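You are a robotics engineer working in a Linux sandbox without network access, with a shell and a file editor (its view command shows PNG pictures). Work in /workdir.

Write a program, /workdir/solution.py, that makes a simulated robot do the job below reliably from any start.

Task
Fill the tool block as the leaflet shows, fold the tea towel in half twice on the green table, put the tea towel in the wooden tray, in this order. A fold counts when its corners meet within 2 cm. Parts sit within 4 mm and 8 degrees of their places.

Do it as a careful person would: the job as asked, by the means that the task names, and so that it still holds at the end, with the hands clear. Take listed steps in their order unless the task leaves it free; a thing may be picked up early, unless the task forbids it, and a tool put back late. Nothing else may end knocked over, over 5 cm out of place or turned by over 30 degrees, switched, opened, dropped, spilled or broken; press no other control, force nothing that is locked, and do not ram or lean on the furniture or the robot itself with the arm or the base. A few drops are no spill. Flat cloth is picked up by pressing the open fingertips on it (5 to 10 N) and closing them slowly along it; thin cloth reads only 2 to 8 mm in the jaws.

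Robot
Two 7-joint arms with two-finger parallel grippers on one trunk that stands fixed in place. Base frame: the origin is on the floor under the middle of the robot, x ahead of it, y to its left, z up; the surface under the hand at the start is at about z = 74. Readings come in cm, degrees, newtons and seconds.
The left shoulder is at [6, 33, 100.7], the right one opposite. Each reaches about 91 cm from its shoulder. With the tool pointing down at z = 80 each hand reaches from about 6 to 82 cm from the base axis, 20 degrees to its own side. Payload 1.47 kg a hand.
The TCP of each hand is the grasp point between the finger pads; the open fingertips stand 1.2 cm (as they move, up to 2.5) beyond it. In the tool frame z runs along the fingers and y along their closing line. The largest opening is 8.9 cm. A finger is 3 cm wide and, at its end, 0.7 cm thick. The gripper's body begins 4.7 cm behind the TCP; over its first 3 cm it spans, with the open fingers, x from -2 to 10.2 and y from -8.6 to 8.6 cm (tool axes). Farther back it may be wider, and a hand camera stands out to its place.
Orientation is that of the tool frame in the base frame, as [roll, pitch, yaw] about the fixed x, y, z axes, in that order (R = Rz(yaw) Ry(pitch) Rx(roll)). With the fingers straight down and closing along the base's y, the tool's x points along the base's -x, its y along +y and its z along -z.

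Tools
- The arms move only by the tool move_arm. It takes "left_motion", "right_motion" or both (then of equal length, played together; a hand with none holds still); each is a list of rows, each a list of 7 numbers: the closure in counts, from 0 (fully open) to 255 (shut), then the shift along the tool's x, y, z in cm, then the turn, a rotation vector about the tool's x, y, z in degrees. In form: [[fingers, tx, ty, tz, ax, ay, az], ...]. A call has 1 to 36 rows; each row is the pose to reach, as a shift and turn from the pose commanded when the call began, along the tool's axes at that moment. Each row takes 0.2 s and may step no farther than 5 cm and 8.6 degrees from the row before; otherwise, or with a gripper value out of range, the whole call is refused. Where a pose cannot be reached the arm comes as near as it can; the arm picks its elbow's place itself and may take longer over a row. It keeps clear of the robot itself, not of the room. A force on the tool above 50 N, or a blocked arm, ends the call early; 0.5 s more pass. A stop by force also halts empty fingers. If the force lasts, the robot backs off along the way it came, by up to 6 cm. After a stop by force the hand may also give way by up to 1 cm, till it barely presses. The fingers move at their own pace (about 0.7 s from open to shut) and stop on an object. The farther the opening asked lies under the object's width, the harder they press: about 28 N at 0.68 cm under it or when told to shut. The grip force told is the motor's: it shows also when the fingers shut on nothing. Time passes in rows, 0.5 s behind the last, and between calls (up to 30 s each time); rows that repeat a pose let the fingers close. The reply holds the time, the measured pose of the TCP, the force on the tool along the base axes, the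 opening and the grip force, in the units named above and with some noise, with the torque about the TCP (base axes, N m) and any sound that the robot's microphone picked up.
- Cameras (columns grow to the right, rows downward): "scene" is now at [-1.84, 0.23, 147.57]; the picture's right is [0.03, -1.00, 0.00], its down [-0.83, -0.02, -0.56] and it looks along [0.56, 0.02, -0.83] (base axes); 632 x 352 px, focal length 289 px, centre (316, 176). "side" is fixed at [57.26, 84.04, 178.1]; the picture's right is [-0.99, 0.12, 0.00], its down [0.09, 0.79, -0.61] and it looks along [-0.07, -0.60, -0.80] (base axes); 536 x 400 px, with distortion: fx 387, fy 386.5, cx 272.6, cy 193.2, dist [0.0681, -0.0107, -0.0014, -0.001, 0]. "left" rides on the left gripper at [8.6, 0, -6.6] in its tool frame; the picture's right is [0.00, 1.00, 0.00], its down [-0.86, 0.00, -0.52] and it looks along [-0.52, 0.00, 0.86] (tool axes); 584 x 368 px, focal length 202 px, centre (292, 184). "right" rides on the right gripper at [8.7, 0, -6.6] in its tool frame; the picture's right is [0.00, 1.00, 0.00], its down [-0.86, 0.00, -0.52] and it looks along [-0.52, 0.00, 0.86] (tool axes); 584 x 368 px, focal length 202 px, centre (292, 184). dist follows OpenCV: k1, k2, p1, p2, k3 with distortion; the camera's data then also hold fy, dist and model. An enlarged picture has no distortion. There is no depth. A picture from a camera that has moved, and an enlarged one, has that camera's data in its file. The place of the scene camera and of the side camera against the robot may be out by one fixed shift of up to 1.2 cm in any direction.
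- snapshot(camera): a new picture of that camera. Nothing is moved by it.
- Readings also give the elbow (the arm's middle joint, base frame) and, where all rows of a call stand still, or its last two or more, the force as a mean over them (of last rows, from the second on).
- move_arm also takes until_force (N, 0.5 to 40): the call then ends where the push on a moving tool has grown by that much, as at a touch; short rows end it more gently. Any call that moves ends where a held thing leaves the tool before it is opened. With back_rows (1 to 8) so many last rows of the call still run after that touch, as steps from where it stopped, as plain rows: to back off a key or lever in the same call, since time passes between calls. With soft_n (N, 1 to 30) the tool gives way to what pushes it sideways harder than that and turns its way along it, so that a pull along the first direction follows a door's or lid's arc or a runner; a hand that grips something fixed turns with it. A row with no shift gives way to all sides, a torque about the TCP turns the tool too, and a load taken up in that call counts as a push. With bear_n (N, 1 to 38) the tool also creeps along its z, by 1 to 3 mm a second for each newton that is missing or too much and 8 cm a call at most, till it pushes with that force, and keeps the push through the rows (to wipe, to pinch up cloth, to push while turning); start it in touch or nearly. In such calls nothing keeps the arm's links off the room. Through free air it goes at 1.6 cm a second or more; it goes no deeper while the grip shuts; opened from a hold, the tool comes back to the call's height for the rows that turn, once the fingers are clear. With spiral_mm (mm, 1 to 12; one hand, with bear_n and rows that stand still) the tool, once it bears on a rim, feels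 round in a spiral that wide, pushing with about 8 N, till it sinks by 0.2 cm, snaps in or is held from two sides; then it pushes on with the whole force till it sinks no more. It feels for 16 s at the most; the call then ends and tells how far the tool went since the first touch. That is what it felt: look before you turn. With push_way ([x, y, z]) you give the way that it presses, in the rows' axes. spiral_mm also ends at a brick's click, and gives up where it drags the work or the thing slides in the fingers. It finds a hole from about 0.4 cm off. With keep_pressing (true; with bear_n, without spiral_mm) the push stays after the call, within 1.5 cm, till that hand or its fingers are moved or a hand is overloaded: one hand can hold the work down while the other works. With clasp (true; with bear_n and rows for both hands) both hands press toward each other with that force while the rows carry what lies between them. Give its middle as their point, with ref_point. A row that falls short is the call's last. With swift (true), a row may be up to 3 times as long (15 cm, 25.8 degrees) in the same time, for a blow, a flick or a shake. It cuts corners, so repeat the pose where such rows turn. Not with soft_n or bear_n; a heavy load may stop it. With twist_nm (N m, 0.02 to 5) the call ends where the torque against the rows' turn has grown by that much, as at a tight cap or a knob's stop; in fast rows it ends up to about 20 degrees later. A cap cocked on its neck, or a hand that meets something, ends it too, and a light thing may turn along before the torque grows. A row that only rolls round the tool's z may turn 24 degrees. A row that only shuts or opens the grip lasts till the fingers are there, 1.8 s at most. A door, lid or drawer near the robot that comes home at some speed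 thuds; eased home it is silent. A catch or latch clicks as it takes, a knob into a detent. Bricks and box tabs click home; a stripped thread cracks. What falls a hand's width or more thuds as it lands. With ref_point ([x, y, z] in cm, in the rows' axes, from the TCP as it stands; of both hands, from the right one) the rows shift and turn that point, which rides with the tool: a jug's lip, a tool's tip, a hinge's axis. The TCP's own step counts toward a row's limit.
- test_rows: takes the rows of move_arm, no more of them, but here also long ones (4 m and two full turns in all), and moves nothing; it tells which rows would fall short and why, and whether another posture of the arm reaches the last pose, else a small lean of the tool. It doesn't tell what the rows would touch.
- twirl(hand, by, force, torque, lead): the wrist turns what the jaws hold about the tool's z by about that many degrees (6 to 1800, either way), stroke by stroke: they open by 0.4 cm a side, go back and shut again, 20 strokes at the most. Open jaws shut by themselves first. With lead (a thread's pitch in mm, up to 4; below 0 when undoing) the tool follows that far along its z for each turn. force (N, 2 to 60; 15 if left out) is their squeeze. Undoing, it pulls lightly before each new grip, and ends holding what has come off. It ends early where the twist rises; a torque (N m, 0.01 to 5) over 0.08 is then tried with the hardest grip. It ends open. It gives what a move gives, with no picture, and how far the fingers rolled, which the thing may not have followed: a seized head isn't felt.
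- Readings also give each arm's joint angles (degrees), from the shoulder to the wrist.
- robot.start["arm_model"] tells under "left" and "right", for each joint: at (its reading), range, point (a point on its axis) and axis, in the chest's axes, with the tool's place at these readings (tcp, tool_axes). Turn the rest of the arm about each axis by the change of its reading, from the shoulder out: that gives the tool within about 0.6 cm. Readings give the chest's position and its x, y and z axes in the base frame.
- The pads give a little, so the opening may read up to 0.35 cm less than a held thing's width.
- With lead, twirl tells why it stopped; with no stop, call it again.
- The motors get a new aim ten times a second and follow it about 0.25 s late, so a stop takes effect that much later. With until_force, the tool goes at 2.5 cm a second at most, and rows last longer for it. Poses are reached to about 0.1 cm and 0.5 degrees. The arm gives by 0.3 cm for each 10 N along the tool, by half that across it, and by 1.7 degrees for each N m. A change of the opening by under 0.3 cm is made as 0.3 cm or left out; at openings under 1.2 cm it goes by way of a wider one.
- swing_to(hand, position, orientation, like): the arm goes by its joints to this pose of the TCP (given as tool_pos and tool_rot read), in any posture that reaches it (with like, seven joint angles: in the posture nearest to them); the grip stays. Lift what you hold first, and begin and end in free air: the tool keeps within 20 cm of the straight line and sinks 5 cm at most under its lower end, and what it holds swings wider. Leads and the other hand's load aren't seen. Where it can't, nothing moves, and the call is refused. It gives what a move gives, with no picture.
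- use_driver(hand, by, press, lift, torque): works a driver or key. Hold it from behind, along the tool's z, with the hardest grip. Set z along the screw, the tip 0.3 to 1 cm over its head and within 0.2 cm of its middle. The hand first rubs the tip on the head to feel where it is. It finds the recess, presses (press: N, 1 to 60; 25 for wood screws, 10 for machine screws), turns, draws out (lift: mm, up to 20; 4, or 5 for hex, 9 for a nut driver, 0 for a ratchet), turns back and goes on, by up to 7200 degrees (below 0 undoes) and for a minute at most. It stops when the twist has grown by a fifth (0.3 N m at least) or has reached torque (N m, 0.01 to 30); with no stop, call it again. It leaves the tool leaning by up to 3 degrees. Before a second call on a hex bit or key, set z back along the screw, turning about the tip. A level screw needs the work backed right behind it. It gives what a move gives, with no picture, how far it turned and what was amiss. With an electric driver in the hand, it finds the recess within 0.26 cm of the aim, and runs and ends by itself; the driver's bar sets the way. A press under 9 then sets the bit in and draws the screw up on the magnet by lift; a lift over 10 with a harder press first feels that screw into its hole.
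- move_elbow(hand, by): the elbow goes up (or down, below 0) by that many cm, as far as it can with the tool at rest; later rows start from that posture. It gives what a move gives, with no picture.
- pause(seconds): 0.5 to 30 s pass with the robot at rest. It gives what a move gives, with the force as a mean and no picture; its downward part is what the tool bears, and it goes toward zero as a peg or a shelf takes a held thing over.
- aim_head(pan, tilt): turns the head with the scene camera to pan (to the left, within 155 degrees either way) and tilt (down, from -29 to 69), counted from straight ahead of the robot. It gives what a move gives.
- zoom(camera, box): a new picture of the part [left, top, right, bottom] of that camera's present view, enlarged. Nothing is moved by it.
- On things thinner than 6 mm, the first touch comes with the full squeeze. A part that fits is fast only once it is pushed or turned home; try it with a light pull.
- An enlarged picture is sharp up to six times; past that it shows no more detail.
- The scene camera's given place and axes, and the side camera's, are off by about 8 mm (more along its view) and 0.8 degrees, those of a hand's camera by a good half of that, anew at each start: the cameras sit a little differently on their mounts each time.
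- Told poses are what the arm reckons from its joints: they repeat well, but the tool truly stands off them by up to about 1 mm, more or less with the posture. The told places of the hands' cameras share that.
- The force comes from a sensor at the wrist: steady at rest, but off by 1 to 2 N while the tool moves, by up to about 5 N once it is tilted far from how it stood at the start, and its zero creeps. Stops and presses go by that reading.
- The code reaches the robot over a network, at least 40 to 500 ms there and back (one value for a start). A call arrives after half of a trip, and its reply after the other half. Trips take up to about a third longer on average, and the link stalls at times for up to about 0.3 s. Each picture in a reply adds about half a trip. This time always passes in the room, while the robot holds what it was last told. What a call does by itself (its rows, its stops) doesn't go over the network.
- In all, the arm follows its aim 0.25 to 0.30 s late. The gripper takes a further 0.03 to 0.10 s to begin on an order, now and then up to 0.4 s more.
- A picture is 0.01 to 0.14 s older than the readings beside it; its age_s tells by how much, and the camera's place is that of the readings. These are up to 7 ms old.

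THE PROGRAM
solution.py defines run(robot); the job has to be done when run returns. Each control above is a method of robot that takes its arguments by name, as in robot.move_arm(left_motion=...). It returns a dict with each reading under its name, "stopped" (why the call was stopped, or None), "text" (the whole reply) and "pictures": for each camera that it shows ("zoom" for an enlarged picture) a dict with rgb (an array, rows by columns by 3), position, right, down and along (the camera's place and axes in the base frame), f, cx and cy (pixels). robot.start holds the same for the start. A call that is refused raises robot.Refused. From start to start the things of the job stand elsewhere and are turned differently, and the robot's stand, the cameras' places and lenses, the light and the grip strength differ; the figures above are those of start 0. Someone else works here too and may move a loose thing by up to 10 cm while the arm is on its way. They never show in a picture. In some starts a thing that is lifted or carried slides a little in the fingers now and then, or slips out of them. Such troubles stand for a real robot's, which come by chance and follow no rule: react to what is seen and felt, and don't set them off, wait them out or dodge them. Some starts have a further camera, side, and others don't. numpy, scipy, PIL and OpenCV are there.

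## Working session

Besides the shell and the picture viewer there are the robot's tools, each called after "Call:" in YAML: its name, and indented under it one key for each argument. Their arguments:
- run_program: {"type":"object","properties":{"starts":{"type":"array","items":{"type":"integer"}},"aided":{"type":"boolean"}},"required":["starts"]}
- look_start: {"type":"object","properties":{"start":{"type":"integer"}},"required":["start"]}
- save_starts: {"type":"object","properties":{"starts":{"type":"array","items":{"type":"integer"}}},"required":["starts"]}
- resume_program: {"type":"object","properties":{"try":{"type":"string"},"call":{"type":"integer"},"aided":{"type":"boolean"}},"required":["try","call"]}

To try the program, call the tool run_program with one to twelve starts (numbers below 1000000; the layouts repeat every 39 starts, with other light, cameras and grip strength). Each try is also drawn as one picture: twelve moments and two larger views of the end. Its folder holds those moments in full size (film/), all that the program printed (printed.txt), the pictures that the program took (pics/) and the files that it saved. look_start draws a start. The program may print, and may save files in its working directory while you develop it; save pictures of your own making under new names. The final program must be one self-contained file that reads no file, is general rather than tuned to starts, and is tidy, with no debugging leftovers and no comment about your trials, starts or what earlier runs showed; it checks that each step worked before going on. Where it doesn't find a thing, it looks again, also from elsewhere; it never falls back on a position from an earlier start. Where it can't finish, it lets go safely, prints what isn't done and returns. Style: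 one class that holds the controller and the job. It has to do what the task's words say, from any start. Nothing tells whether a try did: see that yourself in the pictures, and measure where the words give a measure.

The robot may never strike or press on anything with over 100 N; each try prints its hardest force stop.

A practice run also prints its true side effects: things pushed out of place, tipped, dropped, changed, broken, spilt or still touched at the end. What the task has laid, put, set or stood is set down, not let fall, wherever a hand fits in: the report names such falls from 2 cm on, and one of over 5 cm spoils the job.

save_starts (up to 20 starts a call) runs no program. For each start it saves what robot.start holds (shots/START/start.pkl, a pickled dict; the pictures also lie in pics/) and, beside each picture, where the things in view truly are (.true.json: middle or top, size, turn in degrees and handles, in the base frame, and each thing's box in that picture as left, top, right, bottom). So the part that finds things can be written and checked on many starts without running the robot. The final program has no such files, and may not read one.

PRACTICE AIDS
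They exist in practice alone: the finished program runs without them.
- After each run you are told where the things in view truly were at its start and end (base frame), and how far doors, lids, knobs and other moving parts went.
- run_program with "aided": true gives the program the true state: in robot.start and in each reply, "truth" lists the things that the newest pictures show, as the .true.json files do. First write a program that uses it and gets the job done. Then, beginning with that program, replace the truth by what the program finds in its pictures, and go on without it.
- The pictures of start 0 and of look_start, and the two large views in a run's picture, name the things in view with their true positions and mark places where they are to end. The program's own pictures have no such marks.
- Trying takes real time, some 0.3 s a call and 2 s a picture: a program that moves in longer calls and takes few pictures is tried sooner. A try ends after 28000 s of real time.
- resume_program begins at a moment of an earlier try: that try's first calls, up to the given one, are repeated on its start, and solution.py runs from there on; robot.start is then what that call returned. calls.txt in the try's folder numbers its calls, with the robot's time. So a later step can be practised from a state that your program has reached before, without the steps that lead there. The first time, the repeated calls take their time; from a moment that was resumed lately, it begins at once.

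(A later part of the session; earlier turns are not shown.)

```bash
cd /workdir && wc -l src/*.py && cat dev/build.py && cat dev/dbg.py | head -80
```

```text
    96 src/a_head.py
   327 src/b_geo.py
   405 src/c_find.py
   265 src/d_arm.py
  1014 src/e_job.py
     4 src/z_tail.py
  2111 total
import sys,glob,os
os.chdir('/workdir')
def source(): return ''.join(open(f).read() for f in sorted(glob.glob('src/*.py')))
if __name__=='__main__':
    s=source()
    for extra in sys.argv[1:]: s+='\n\n'+(open(extra).read() if extra.endswith('.py') else extra)
    open('solution.py','w').write(s); compile(s,'solution.py','exec'); print(len(s.splitlines()),'lines')
# ---- development wrapper: logs to log.txt, compares with the truth in aided runs
import time, traceback, pickle, builtins
np.set_printoptions(precision=2, suppress=True, linewidth=220)
LOG = open('log.txt', 'w')
def log(*a):
    builtins.print(*a, file=LOG, flush=True)
def print(*a):
    log('!!', *a)
LEN = dict(red=15.2, blue=14.2, yellow=14.2, purple=14.8, pink=15.0)
TNAME = {c: ('little ' + n if c in TOOLS else n) for c, n in NAMES.items()}
class Spy:
    def __init__(s, robot):
        s.r, s.start, s.Refused, s.n, s.T, s.t, s.npic, s.recs = robot, robot.start, robot.Refused, 0, {}, 0, 0, []
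        s.take(robot.start)
    def take(s, r):
        for t in r.get('truth') or []:
            k = t['name'] + ('_top' if 'top' in t else '')
            o = s.T.get(k)
            if o and 'centre' in t and 'shirt' not in k and 'towel' not in k and norm(np.subtract(t['centre'], o['centre'])) > 1.5 and k not in s.busy:
                log(f'   [{s.n}] truth moved', k, o['centre'], '->', t['centre'], t.get('yaw'), t.get('tilt'))
            s.T[k] = t
    busy = ()
    def __getattr__(s, name):
        def call(**kw):
            s.n += 1
            r = getattr(s.r, name)(**kw)
            s.t = r.get('time_s', s.t); s.take(r)
            if r.get('pictures'): s.npic += 1
            if r.get('stopped') and 'as much as was asked' not in r['stopped']: log(f'   [{s.n}] stopped:', r['stopped'][:160])
            i = r['text'].lower().find('sound')
            if i >= 0: log(f'   [{s.n}]', r['text'][i:i + 100].replace('\n', ' '))
            return r
        return call
class Dev(Job):
    def say(s, *a): log(f'[{s.robot.n} p{s.robot.npic} t{s.robot.t:.0f}]', *a)
    def tr(s, colour): return s.robot.T.get(TNAME[colour])
    def err(s, colour, foot, axis):
        t = s.tr(colour)
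        if not t: return ''
        return f"err {foot + axis * LEN.get(colour, 6) / 2 - t['centre']} yaw {t['yaw']} tilt {t['tilt']}"
    inhand = {}
    def send(s, paths, **o):
        r = super().send(paths, **o)
        if 'spiral_mm' in o: s.say(' SPIRAL', s.reading['text'][:200].replace('\n', ' '))
        elif 'push_way' in o: s.say(' PUSH', s.pose('left')[0] - paths['left'][0][0])
        for h, L in s.load.items():
            t = L and s.tr(L.colour)
            if t:
                p, R = s.pose(h); c = (t['centre'] - p) @ R; o = s.inhand.get(h)
                if o and o[0] is L and norm(c - o[1]) > 0.25:
                    s.say(' SLID', L.colour, 'hand', c - o[1], 'base', R @ (c - o[1]), 'tilt', t['tilt'], f'exp {np.degrees(np.arccos((R @ L.axis)[2])):.0f}', 'w', s.width(h), 'h', f'{p[2] - TABLE:.0f}')
                    o = None
                if not o or o[0] is not L: s.inhand[h] = (L, c)
        return r
    def picture(s, hand, raw=None):
        raw = raw or s.robot.snapshot(camera=hand)['pictures'][hand]
        s.robot.recs.append(dict(n=s.robot.n, hand=hand, raw={**raw, 'rgb': cv2.imencode('.png', raw['rgb'])[1]}, reading={k: v for k, v in s.reading.items() if k not in ('pictures', 'text', 'truth', 'arm_model')},
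                                 truth=dict(s.robot.T), mount=s.mount[hand], load=pickle.dumps(s.load), seen=pickle.dumps(s.seen), seated=set(s.seated)))
        return super().picture(hand, raw)
    def look_round(s):
        super().look_round()
        s.say('mounts', s.mount['left'], s.mount['right'], 'missing', s.missing())
        for c in KIND:
            if c in s.seen and s.tr(c) and norm((s.where(c)[0] + s.where(c)[1] * LEN.get(c, 6) / 2 - s.tr(c)['centre'])) > 0.6: s.say('survey', c, s.err(c, *s.where(c)))
    def pick(s, plan):
        s.robot.busy = ()
        s.say('pick', plan.colour, plan.hand, 'aside' * plan.aside, f'yaw {plan.yaw:.0f} lean {plan.lean} open {plan.opening:.1f}')
        super().pick(plan)
    def note_parts(s, pic, expected=None, **k):
        m = s.missing(); r = super().note_parts(pic, expected, **k)
        if r: s.robot.busy = (TNAME[expected],); s.say(' hover', s.err(expected, *s.where(expected)))
        for c in (m - s.missing()) & KIND.keys():
            if s.failures[c]: s.say(' refound', c, *(['in hole'] if c in s.seated else [*s.where(c), s.err(c, *s.where(c))]))
        return r
    def measure_load(s, pic, hand):
        L = s.load[hand]; f = L.foot
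        super().measure_load(pic, hand)
        p, R = s.pose(hand)
        s.say(' load', L.foot - f, s.err(L.colour, p + R @ L.foot, R @ L.axis))
    def note_block(s, pic, hand):
```

```bash
cd /workdir && cat src/a_head.py src/d_arm.py
```

```text
"""Fill the tool block, fold the tea towel twice and lay it in the wooden tray.

Lengths are in cm and angles in degrees (joint angles in radians). Places are in the base frame,
unless they are said to be in the hand's frame or in a thing's own. A hand pose is a pair
(position, rotation matrix); the pose of a thing that stands on the table is (x, y, yaw).
"""
from collections import Counter
from functools import lru_cache, partial
from itertools import compress, cycle, islice, product
from types import SimpleNamespace as Record

import cv2
import numpy as np
from scipy import ndimage
from scipy.optimize import least_squares
from scipy.spatial.transform import Rotation

X, Y, Z = np.eye(3)
DOWN = np.diag([-1.0, 1.0, -1.0])
HANDS = ("left", "right")
OTHER = {"left": "right", "right": "left"}
FULL_OPENING = 8.9
LIFT = 2.5
LINK_RADIUS = 7.0
STRETCHED = np.radians(36)
TABLE = 74.0
TABLE_SIZE = (78.0, 118.0)

# The leaflet: each part goes into the hole with the ring of its own colour. First the tools,
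# handle down and flat heads in line with the row, then the vials, cap up.
TOOLS = {"red": "spade", "blue": "rake", "yellow": "tamper", "purple": "brush", "pink": "dibber"}
VIALS = {"grey": "gravel vial", "orange": "sand vial", "black": "charcoal vial",
         "white": "chalk vial", "brown": "bark vial"}
NAMES = {**TOOLS, **VIALS}
FLAT_HEADS = ("red", "blue", "purple")
TOOL = Record(radius=0.75, outline=0.77, length=15.2, handle=8.4, hole_depth=3.2, ring=1.385, row=2.65,
              grip=5.8, gap=0.13, slide=3.5, hover=5.0, release=1.3)
VIAL = Record(radius=1.5, length=6.0, filling=1.33, cap_radius=1.37, cap=1.2, hole_depth=1.6, ring=2.09, row=-1.75,
              grip=3.4, gap=0.45, slide=1.9, hover=5.5, release=0.55)
KIND = {**dict.fromkeys(TOOLS, TOOL), **dict.fromkeys(VIALS, VIAL)}
BLOCK_SIZE = np.array([24.0, 9.2, 4.0])
HOLES = {colour: np.array([4.7 * (i % 5 - 2), kind.row, BLOCK_SIZE[2]])
         for i, (colour, kind) in enumerate(KIND.items())}
LEAFLET_SIZE = np.array([19.3, 42.0, 26.5])
TRAY_SIZE = np.array([26.0, 20.0, 2.8])
TRAY_FLOOR = 0.5
TRAY_WALL = 0.8
TRAY_GRIP = np.array([0, 9.6, 1.7])
TOWEL_SIZE = np.array([40.3, 28.1])
FOLDED_SIZES = np.array([TOWEL_SIZE, (40.3, 14.4), (20.3, 14.6)])

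# Cloth is pinched by an edge. The inner fingertip pins it, so far in (bite), while the outer one
# comes along the table and turns the edge up. For each number of folds: the bite, and how high
# the inner fingertip then stands on the layers.
PINCHES = (Record(bite=4.0, step=0.0), Record(bite=4.0, step=0.21), Record(bite=3.0, step=0.42))
PINCH_PRESS = 7
INSET = 6.0
RELEASE = 4.2
BERTH = 28.5

# Strokes that lay the turned-up edge flat again, best first: their reach and the hand's tilt.
STROKES = ((7, 0), (7, 15), (7, 30), (6.3, 30), (5.5, 30), (4, 30))

# The way over the tray's rim: shares of its length, and heights above the table.
CROSSING = ((0.03, 3), (0.12, 5.5), (0.65, 5.5), (0.9, 4.2), (1, 2.5))

# Places from which a hand looks over the table: x, y, height above the table and yaw.
VIEWPOINTS = (("left", 42, 32, 28, 10), ("right", 38, -28, 32, -5), ("left", 56, 8, 26, -5),
              ("right", 56, -18, 26, 0), ("left", 36, 4, 34, -10), ("left", 56, 46, 26, 25),
              ("right", 54, -36, 26, -30), ("right", 66, -8, 24, 5), ("left", 40, 20, 24, 90),
              ("right", 42, -8, 24, -90), ("left", 44, 40, 24, 170), ("right", 44, -20, 24, -170))

# Colours, with the table's green as the white balance: hue (None for greys) and its tolerance,
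# range of saturation, range of log brightness against the table nearby.
COLOURS = {
    "green": (-131, 30, (0.13, 0.6), (-1.2, 0.6)),
    "red": (-5, 15, (0.44, 3.0), (-1.8, 0.7)),
    "blue": (126, 22, (0.28, 3.0), (-1.8, 0.8)),
    "yellow": (-79, 9, (0.50, 3.0), (-1.0, 0.9)),
    "purple": (62, 19, (0.28, 3.0), (-1.8, 0.8)),
    "pink": (25, 15, (0.22, 0.9), (-0.9, 1.0)),
    "orange": (-61, 10, (0.50, 1.8), (-0.6, 0.8)),
    "brown": (-36, 18, (0.16, 0.9), (-1.4, 0.15)),
    "grey": (None, 0, (-1, 0.11), (-0.24, 0.5)),
    "white": (None, 0, (-1, 0.11), (0.5, 2.0)),
    "black": (None, 0, (-1, 0.16), (-4.0, -0.24)),
    "colourless": (None, 0, (-1, 0.22), (-4.0, 2.0)),
    "wood": (-55, 14, (0.24, 0.9), (-1.3, 0.7)),
    "paper": (None, 0, (-1, 0.15), (0.0, 2.0)),
    "stripe": (-6, 26, (0.08, 1.0), (-0.6, 1.0)),
}
NEUTRAL = np.array([0.19, 0.22], np.float32)

# Views from above share one grid over everything within reach: rows along x, columns along y.
CELL = 0.25
GRID = np.stack(np.meshgrid(np.arange(15, 115, CELL), np.arange(-85, 75, CELL), indexing="ij"), axis=-1)


# ------------------------------------------------------------------------------ arms and grasps

def arm_chain(start, hand):
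    model, chest = start["arm_model"][hand], np.array(start["chest position"])
    axes = unit(model["axis"])
    cross = np.array([np.cross(np.eye(3), axis) for axis in axes])
    return Record(rest=np.radians(model["at"]), limits=np.radians(model["range"]), axes=axes, cross=cross,
                  cross2=cross @ cross, points=model["point"] + chest, tcp=model["tcp"] + chest,
                  tool=np.transpose(model["tool_axes"]), side=1 if hand == "left" else -1)


def forward(arm, joints):
    """For each row of joint angles: the TCP, the hand's axes, and each joint's place and axis."""
    change = (joints - arm.rest)[..., None, None]
    turns = np.eye(3) + np.sin(change) * arm.cross + (1 - np.cos(change)) * arm.cross2
    rotation, shift, points, axes = np.tile(np.eye(3), (len(joints), 1, 1)), 0, [], []
    for k in range(7):
        points.append(rotation @ arm.points[k] + shift)
        axes.append(rotation @ arm.axes[k])
        rotation = rotation @ turns[:, k]
        shift = points[-1] - rotation @ arm.points[k]
    return rotation @ arm.tcp + shift, rotation @ arm.tool, np.stack(points, 1), np.stack(axes, 1)


def jacobian(tcp, points, axes):
    """How each joint moves the hand: shift (in units of 30 cm) and turn."""
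    return np.concatenate([np.cross(axes, tcp[:, None] - points) / 30, axes], axis=2)


def inverse(arm, joints, pose, rounds):
    """Each row of joint angles brought to the pose by the least change, and whether it got there."""
    free = np.ones_like(joints)
    for _ in range(rounds):
        tcp, rotation, points, axes = forward(arm, joints)
        spin = Rotation.from_matrix(pose[1] @ rotation.transpose(0, 2, 1)).as_rotvec()
        error = np.hstack([(pose[0] - tcp) / 30, spin])
        slopes = jacobian(tcp, points, axes) * free[..., None]
        step = slopes @ np.linalg.solve(slopes.transpose(0, 2, 1) @ slopes + 1e-4 * np.eye(6), error[..., None])
        wanted = joints + step[..., 0] * 0.4 / np.maximum(abs(step).max(axis=1), 0.4)
        joints = np.clip(wanted, *arm.limits.T)
        free *= joints == wanted
    return joints, np.linalg.norm(error, axis=1) < 0.01


def ease(arm, path):
    """How well a joint path keeps off the joints' limits, stretched poses and a low elbow."""
    tcp, _, points, axes = forward(arm, path)
    room = np.degrees(np.minimum(path - arm.limits[:, 0], arm.limits[:, 1] - path).min())
    weakest = np.linalg.svd(jacobian(tcp, points, axes), compute_uv=False).min()
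    return min(room, 25) / 2 + 150 * min(weakest, 0.3) + (points[:, 3, 2] - points[:, 0, 2]).min()


def follow(arm, joints, poses):
    """The joint paths along the poses, from those rows of joint angles that can follow them."""
    paths = joints[:, None]
    for pose in dense(poses, 3, 6)[1:]:
        joints, good = inverse(arm, paths[:, -1], pose, 5)
        good &= abs(joints - paths[:, -1]).max(axis=1) < 0.9
        good &= joints[:, 3] > np.minimum(STRETCHED, paths[:, -1, 3] - 0.01)
        paths = np.concatenate([paths, joints[:, None]], axis=1)[good]
        if not len(paths):
            break
    return paths


def postures(arm, poses):
    """Joint paths along the poses, elbow up, from many first postures."""
    way = -arm.side * np.radians(heading(poses[0][0] - arm.points[0]))
    seeds = np.array([(way - swivel, -0.3, swivel, 1.8, wrist, 1.3, roll) for swivel, wrist, roll in
                      product(np.radians(np.arange(-90, 91, 30)), (-0.8, 0.8), (-2.2, 0, 2.2))])
    joints, good = inverse(arm, seeds, poses[0], 25)
    good &= joints[:, 3] > STRETCHED
    return follow(arm, joints[good], poses) if good.any() else []


def link_points(arm, joints):
    """Points along the arm from the shoulder to the wrist, for each row of joint angles."""
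    _, rotation, points, axes = forward(arm, joints)
    forearm = points[:, 4] + axes[:, 4] * ((points[:, 3] - points[:, 4]) * axes[:, 4]).sum(axis=1, keepdims=True)
    wrist = [points[:, 6] - back * rotation[:, :, 2] for back in (9.7, 5.0)]
    corners = [points[:, 1], points[:, 2], points[:, 3], forearm, points[:, 4], *wrist]
    return np.concatenate([np.linspace(a, b, n + 1, axis=1)[:, 1:] for a, b, n in
                           zip(corners, corners[1:], (4, 1, 1, 6, 2, 1))], axis=1)


def dense(poses, step, degrees):
    return [poses[0]] + [pose for a, b in zip(poses, poses[1:]) for pose in between(a, b, step, degrees)]


def clearance(clouds, bodies, enough=3.0):
    """The least distance from the bodies of point clouds, an array of (clouds, points, 3)."""
    middles = clouds.mean(axis=1)
    sizes = np.linalg.norm(clouds - middles[:, None], axis=2).max(axis=1)
    centres, extents = np.array([body.centre for body in bodies]), [body.extent for body in bodies]
    gaps = (np.linalg.norm(middles[:, None] - centres, axis=2) - sizes[:, None]).min(axis=0) - extents
    for body in compress(bodies, gaps < enough):
        near = distance_to(body, middles) - sizes < enough
        if near.any():
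            enough = min(enough, distance_to(body, clouds[near]).min())
    return enough


def hand_clearance(poses, width, bodies, load=None):
    """How clear of the bodies the hand stays on its way through the poses, with a load if given."""
    pieces = hand_pieces(round(width, 1))
    groups = [np.vstack([pieces[k] for k in group])
              for group in ((0, 1, 2, 6, 7, 8), (3, 4, 5, 9, 10, 11), (12, 13), (14, 15, 16))]
    if load is not None:
        groups.append(part_points(load.colour, load.foot, load.axis))
    positions, axes = map(np.array, zip(*dense(poses, 1.0, 4)))
    least = 3.0
    for points in groups:
        least = clearance(positions[:, None] + points @ axes.transpose(0, 2, 1), bodies, least)
    return least


def part_points(colour, foot, axis):
    kind = KIND[colour]
    rim = arc_outline(foot, frame_along(axis), kind.radius, np.arange(0, 360, 45))[0]
    return np.vstack([rim + s * axis for s in np.linspace(0, kind.length, 12)])


def grip_width(colour, own_axis):
    """How wide a part is between the fingers, given its axis in the hand's frame."""
    return KIND[colour].length if abs(own_axis[1]) > 0.7 else 2 * KIND[colour].radius


def load_of(colour, pose, foot, axis):
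    """A part as the hand at this pose holds it.

    Its foot and axis are in the hand's frame. At lean the hand holds it upright, which is of use
    only if it can_stand; with the axes level the hand holds it as it lay, pointing along x.
    """
    width = grip_width(colour, axis @ pose[1])
    endwise = width == KIND[colour].length
    own = unit(axis @ pose[1] * (Y if endwise else X + Z))
    lean = float(np.degrees(np.arctan2(-own[0], -own[2])))
    return Record(colour=colour, width=width, axis=own, foot=(foot - pose[0]) @ pose[1] * (X + Z) - own * Y * width / 2,
                  lean=lean, can_stand=not endwise and -25 < lean < 60, level=turn(Z, -heading(axis)) @ pose[1])


def pose_for(load, foot, axes):
    """The hand's pose that has the load's foot at this place."""
    return foot - axes @ load.foot, axes


def grasp_pose(colour, foot, axis, yaw, lean):
    """The hand's pose that takes a part: a standing one by its upper half, a lying one from the table up."""
    kind, axes = KIND[colour], hand_axes(yaw, lean)
    width = grip_width(colour, axis @ axes)
    tip = foot + axis * (width / 2 if width == kind.length else kind.grip)
    if axis[2] < 0.7:
        tip[2] = TABLE + kind.gap + 1.6 * abs(np.sin(np.radians(lean)))
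    return tip_pose(tip, axes, width)


def hover_pose(colour, grasp):
    """The pose above a grasp from which the part is looked at, high enough to show a vial's cap from above."""
    kind = KIND[colour]
    return shifted(grasp, (kind.hover + (kind is VIAL) * np.clip(8 * grasp[1][2, 2] + 7.5, 0, 2.5)) * Z)


def grasp_angles(colour, axis, outward):
    """The (yaw, lean) pairs that can take a part, likeliest first; outward is its heading from the shoulder."""
    if axis[2] > 0.7:
        pairs = product((0, -20, 20, -40, 40, -65, 65, -90, 90, -135, 135, 180), (0, 15, 30, 40, 48))
        return [(outward + aside, lean) for aside, lean in sorted(pairs, key=lambda p: abs(p[0]) + 1.5 * p[1])]
    pairs = [(0, -47), (0, -52), (0, -42), (0, -35), (0, 0), (0, -20), (180, 0)]
    if KIND[colour] is VIAL:
        pairs += [(0, 25), (0, 45), (180, 25), (180, 45), *product((90, -90), (0, 25, 45))]
    return [(heading(axis) + aside, lean) for aside, lean in pairs]


def tip_pose(tip, axes, opening=0.0):
    """The hand's pose that has the middle between its fingertips at this place."""
    return tip - axes[:, 2] * fingertip(opening), axes


def pinch_pose(edge, opening):
    """The hand's pose at an edge of the cloth, with its inner fingertip on the layers and the outer on the table."""
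    gap = max(opening, 1.2)
    tilt = np.clip(np.arcsin(edge.step / (gap + 0.7)), 0, 0.26)
    tip = edge.spot - edge.inward * gap / 2 + Z * (gap / 2 + 0.7) * np.sin(tilt)
    return tip_pose(tip, turn(np.cross(edge.inward, Z), np.degrees(tilt)) @ edge.axes, gap)


def cloth_edge(side, point, inward, folds):
    """An edge for the arm of this side to pinch: the inner fingertip's spot, the hand's axes and its opening."""
    bite, step = PINCHES[folds].bite, PINCHES[folds].step
    return Record(spot=point + bite * inward, inward=inward, axes=hand_axes(heading(inward) - 90 * side),
                  bite=bite, step=step, opening=bite + 1.5)


def fold_way(start, end, height, drop, axes):
    """The arch on which pinched cloth is laid over from start to end, both on the table."""
    arch = ((0.05, 3), (0.25, 0.75 * height), (0.5, height), (0.72, 0.8 * height), (0.92, drop + 2), (1, drop))
    return [tip_pose(start + (end - start) * share + up * Z, axes) for share, up in arch]


def stroke_way(pose, inward, reach, drop, tilt):
    """The way on which the open fingers stroke a turned-up edge flat, the leading one raised by a tilt."""
    start = pose[0] + pose[1][:, 2] * fingertip(RELEASE) - drop * Z
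    raised, axes = start + Z * (RELEASE / 2 + 0.7) * np.sin(np.radians(tilt)), turn(np.cross(inward, Z), tilt) @ pose[1]
    return [tip_pose(start + 0.5 * inward, pose[1], RELEASE),
            *(tip_pose(raised + way * inward, axes, RELEASE) for way in (2.5, reach))]


def folded_pose(corners, spine):
    """The twice folded towel's pose, with its x toward the second fold (which faces about spine), and its length."""
    along = max((corners[1] + corners[2] - corners[0] - corners[3]) / 2,
                (corners[2] + corners[3] - corners[0] - corners[1]) / 2, key=norm)
    return np.r_[corners.mean(axis=0)[:2], spine + wrap(heading(along) - spine, 180)], norm(along)


def tray_way(edge, corners, tray):
    """The way on which the folded towel is drawn by its second fold over the rim and into the tray."""
    onward = turn(Z, tray[2]) @ -X
    spin = turn(Z, heading(onward) - heading(-edge.inward))
    end = place(tray, (0, 0, 0)) + spin @ (edge.spot - corners.mean(axis=0)) + 0.2 * onward
    return [tip_pose(edge.spot + (end - edge.spot) * share + up * Z, spin @ edge.axes) for share, up in CROSSING]


def free_routes(start, goal, width, bodies, load=None):
    """Ways between two poses, low and short ones first.

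    They keep the hand well clear of the bodies, except on its way straight up and straight down.
    """
    def room(*poses):
        return hand_clearance(poses, width, bodies, load)

    leaving, arriving = (min(0.3, room(pose) - 0.15) for pose in (start, goal))
    if norm(start[0] - goal[0]) < 2.5 and room(start, goal) > min(leaving, arriving):
        yield [goal]
    lowest, inward = min(start[0][2], goal[0][2]), unit((35 - start[0][0], -start[0][1], 0))
    choices = product((0, 2, 4, 6.5, 9, 12, 16, 20, 25), ((0, 0), (7, 0), (15, 0), (0, 6)))
    for rise, (back, away) in sorted(choices, key=lambda c: c[0] + 0.8 * c[1][0] + 3 * c[1][1]):
        first, last = (shifted(pose, max(lowest + rise - pose[0][2], 0) * Z) for pose in (start, goal))
        first = shifted(first, away * inward)
        middle = shifted(between(first, last, 1, 1, 2)[0], -back * X)
        if room(first, middle, last) > 1.2 and room(start, first) > leaving and room(last, goal) > arriving:
            yield [first, middle, last, goal]


def split_route(route, distance):
    """A route from its first pose on, in two parts; the second begins so far from its end."""
    for k in range(1, len(route)):
        for pose in between(route[k - 1], route[k], 1, 180):
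            if norm(pose[0] - route[-1][0]) < distance:
                return [*route[1:k], pose], route[k:]
    return route[1:], []


def viewpoints():
    """The round of viewpoints without end, each time a little different."""
    chance = np.random.default_rng(0)
    yield from VIEWPOINTS
    for hand, *view in cycle(VIEWPOINTS):
        yield hand, *(view + chance.uniform(-1, 1, 4) * (6, 8, 4, 30))


def perch(pose):
    """A place in free air near the robot, from which the arm can change its posture."""
    return np.clip(pose[0], (36, -36, TABLE + 30), (50, 42, TABLE + 30)), pose[1]
```

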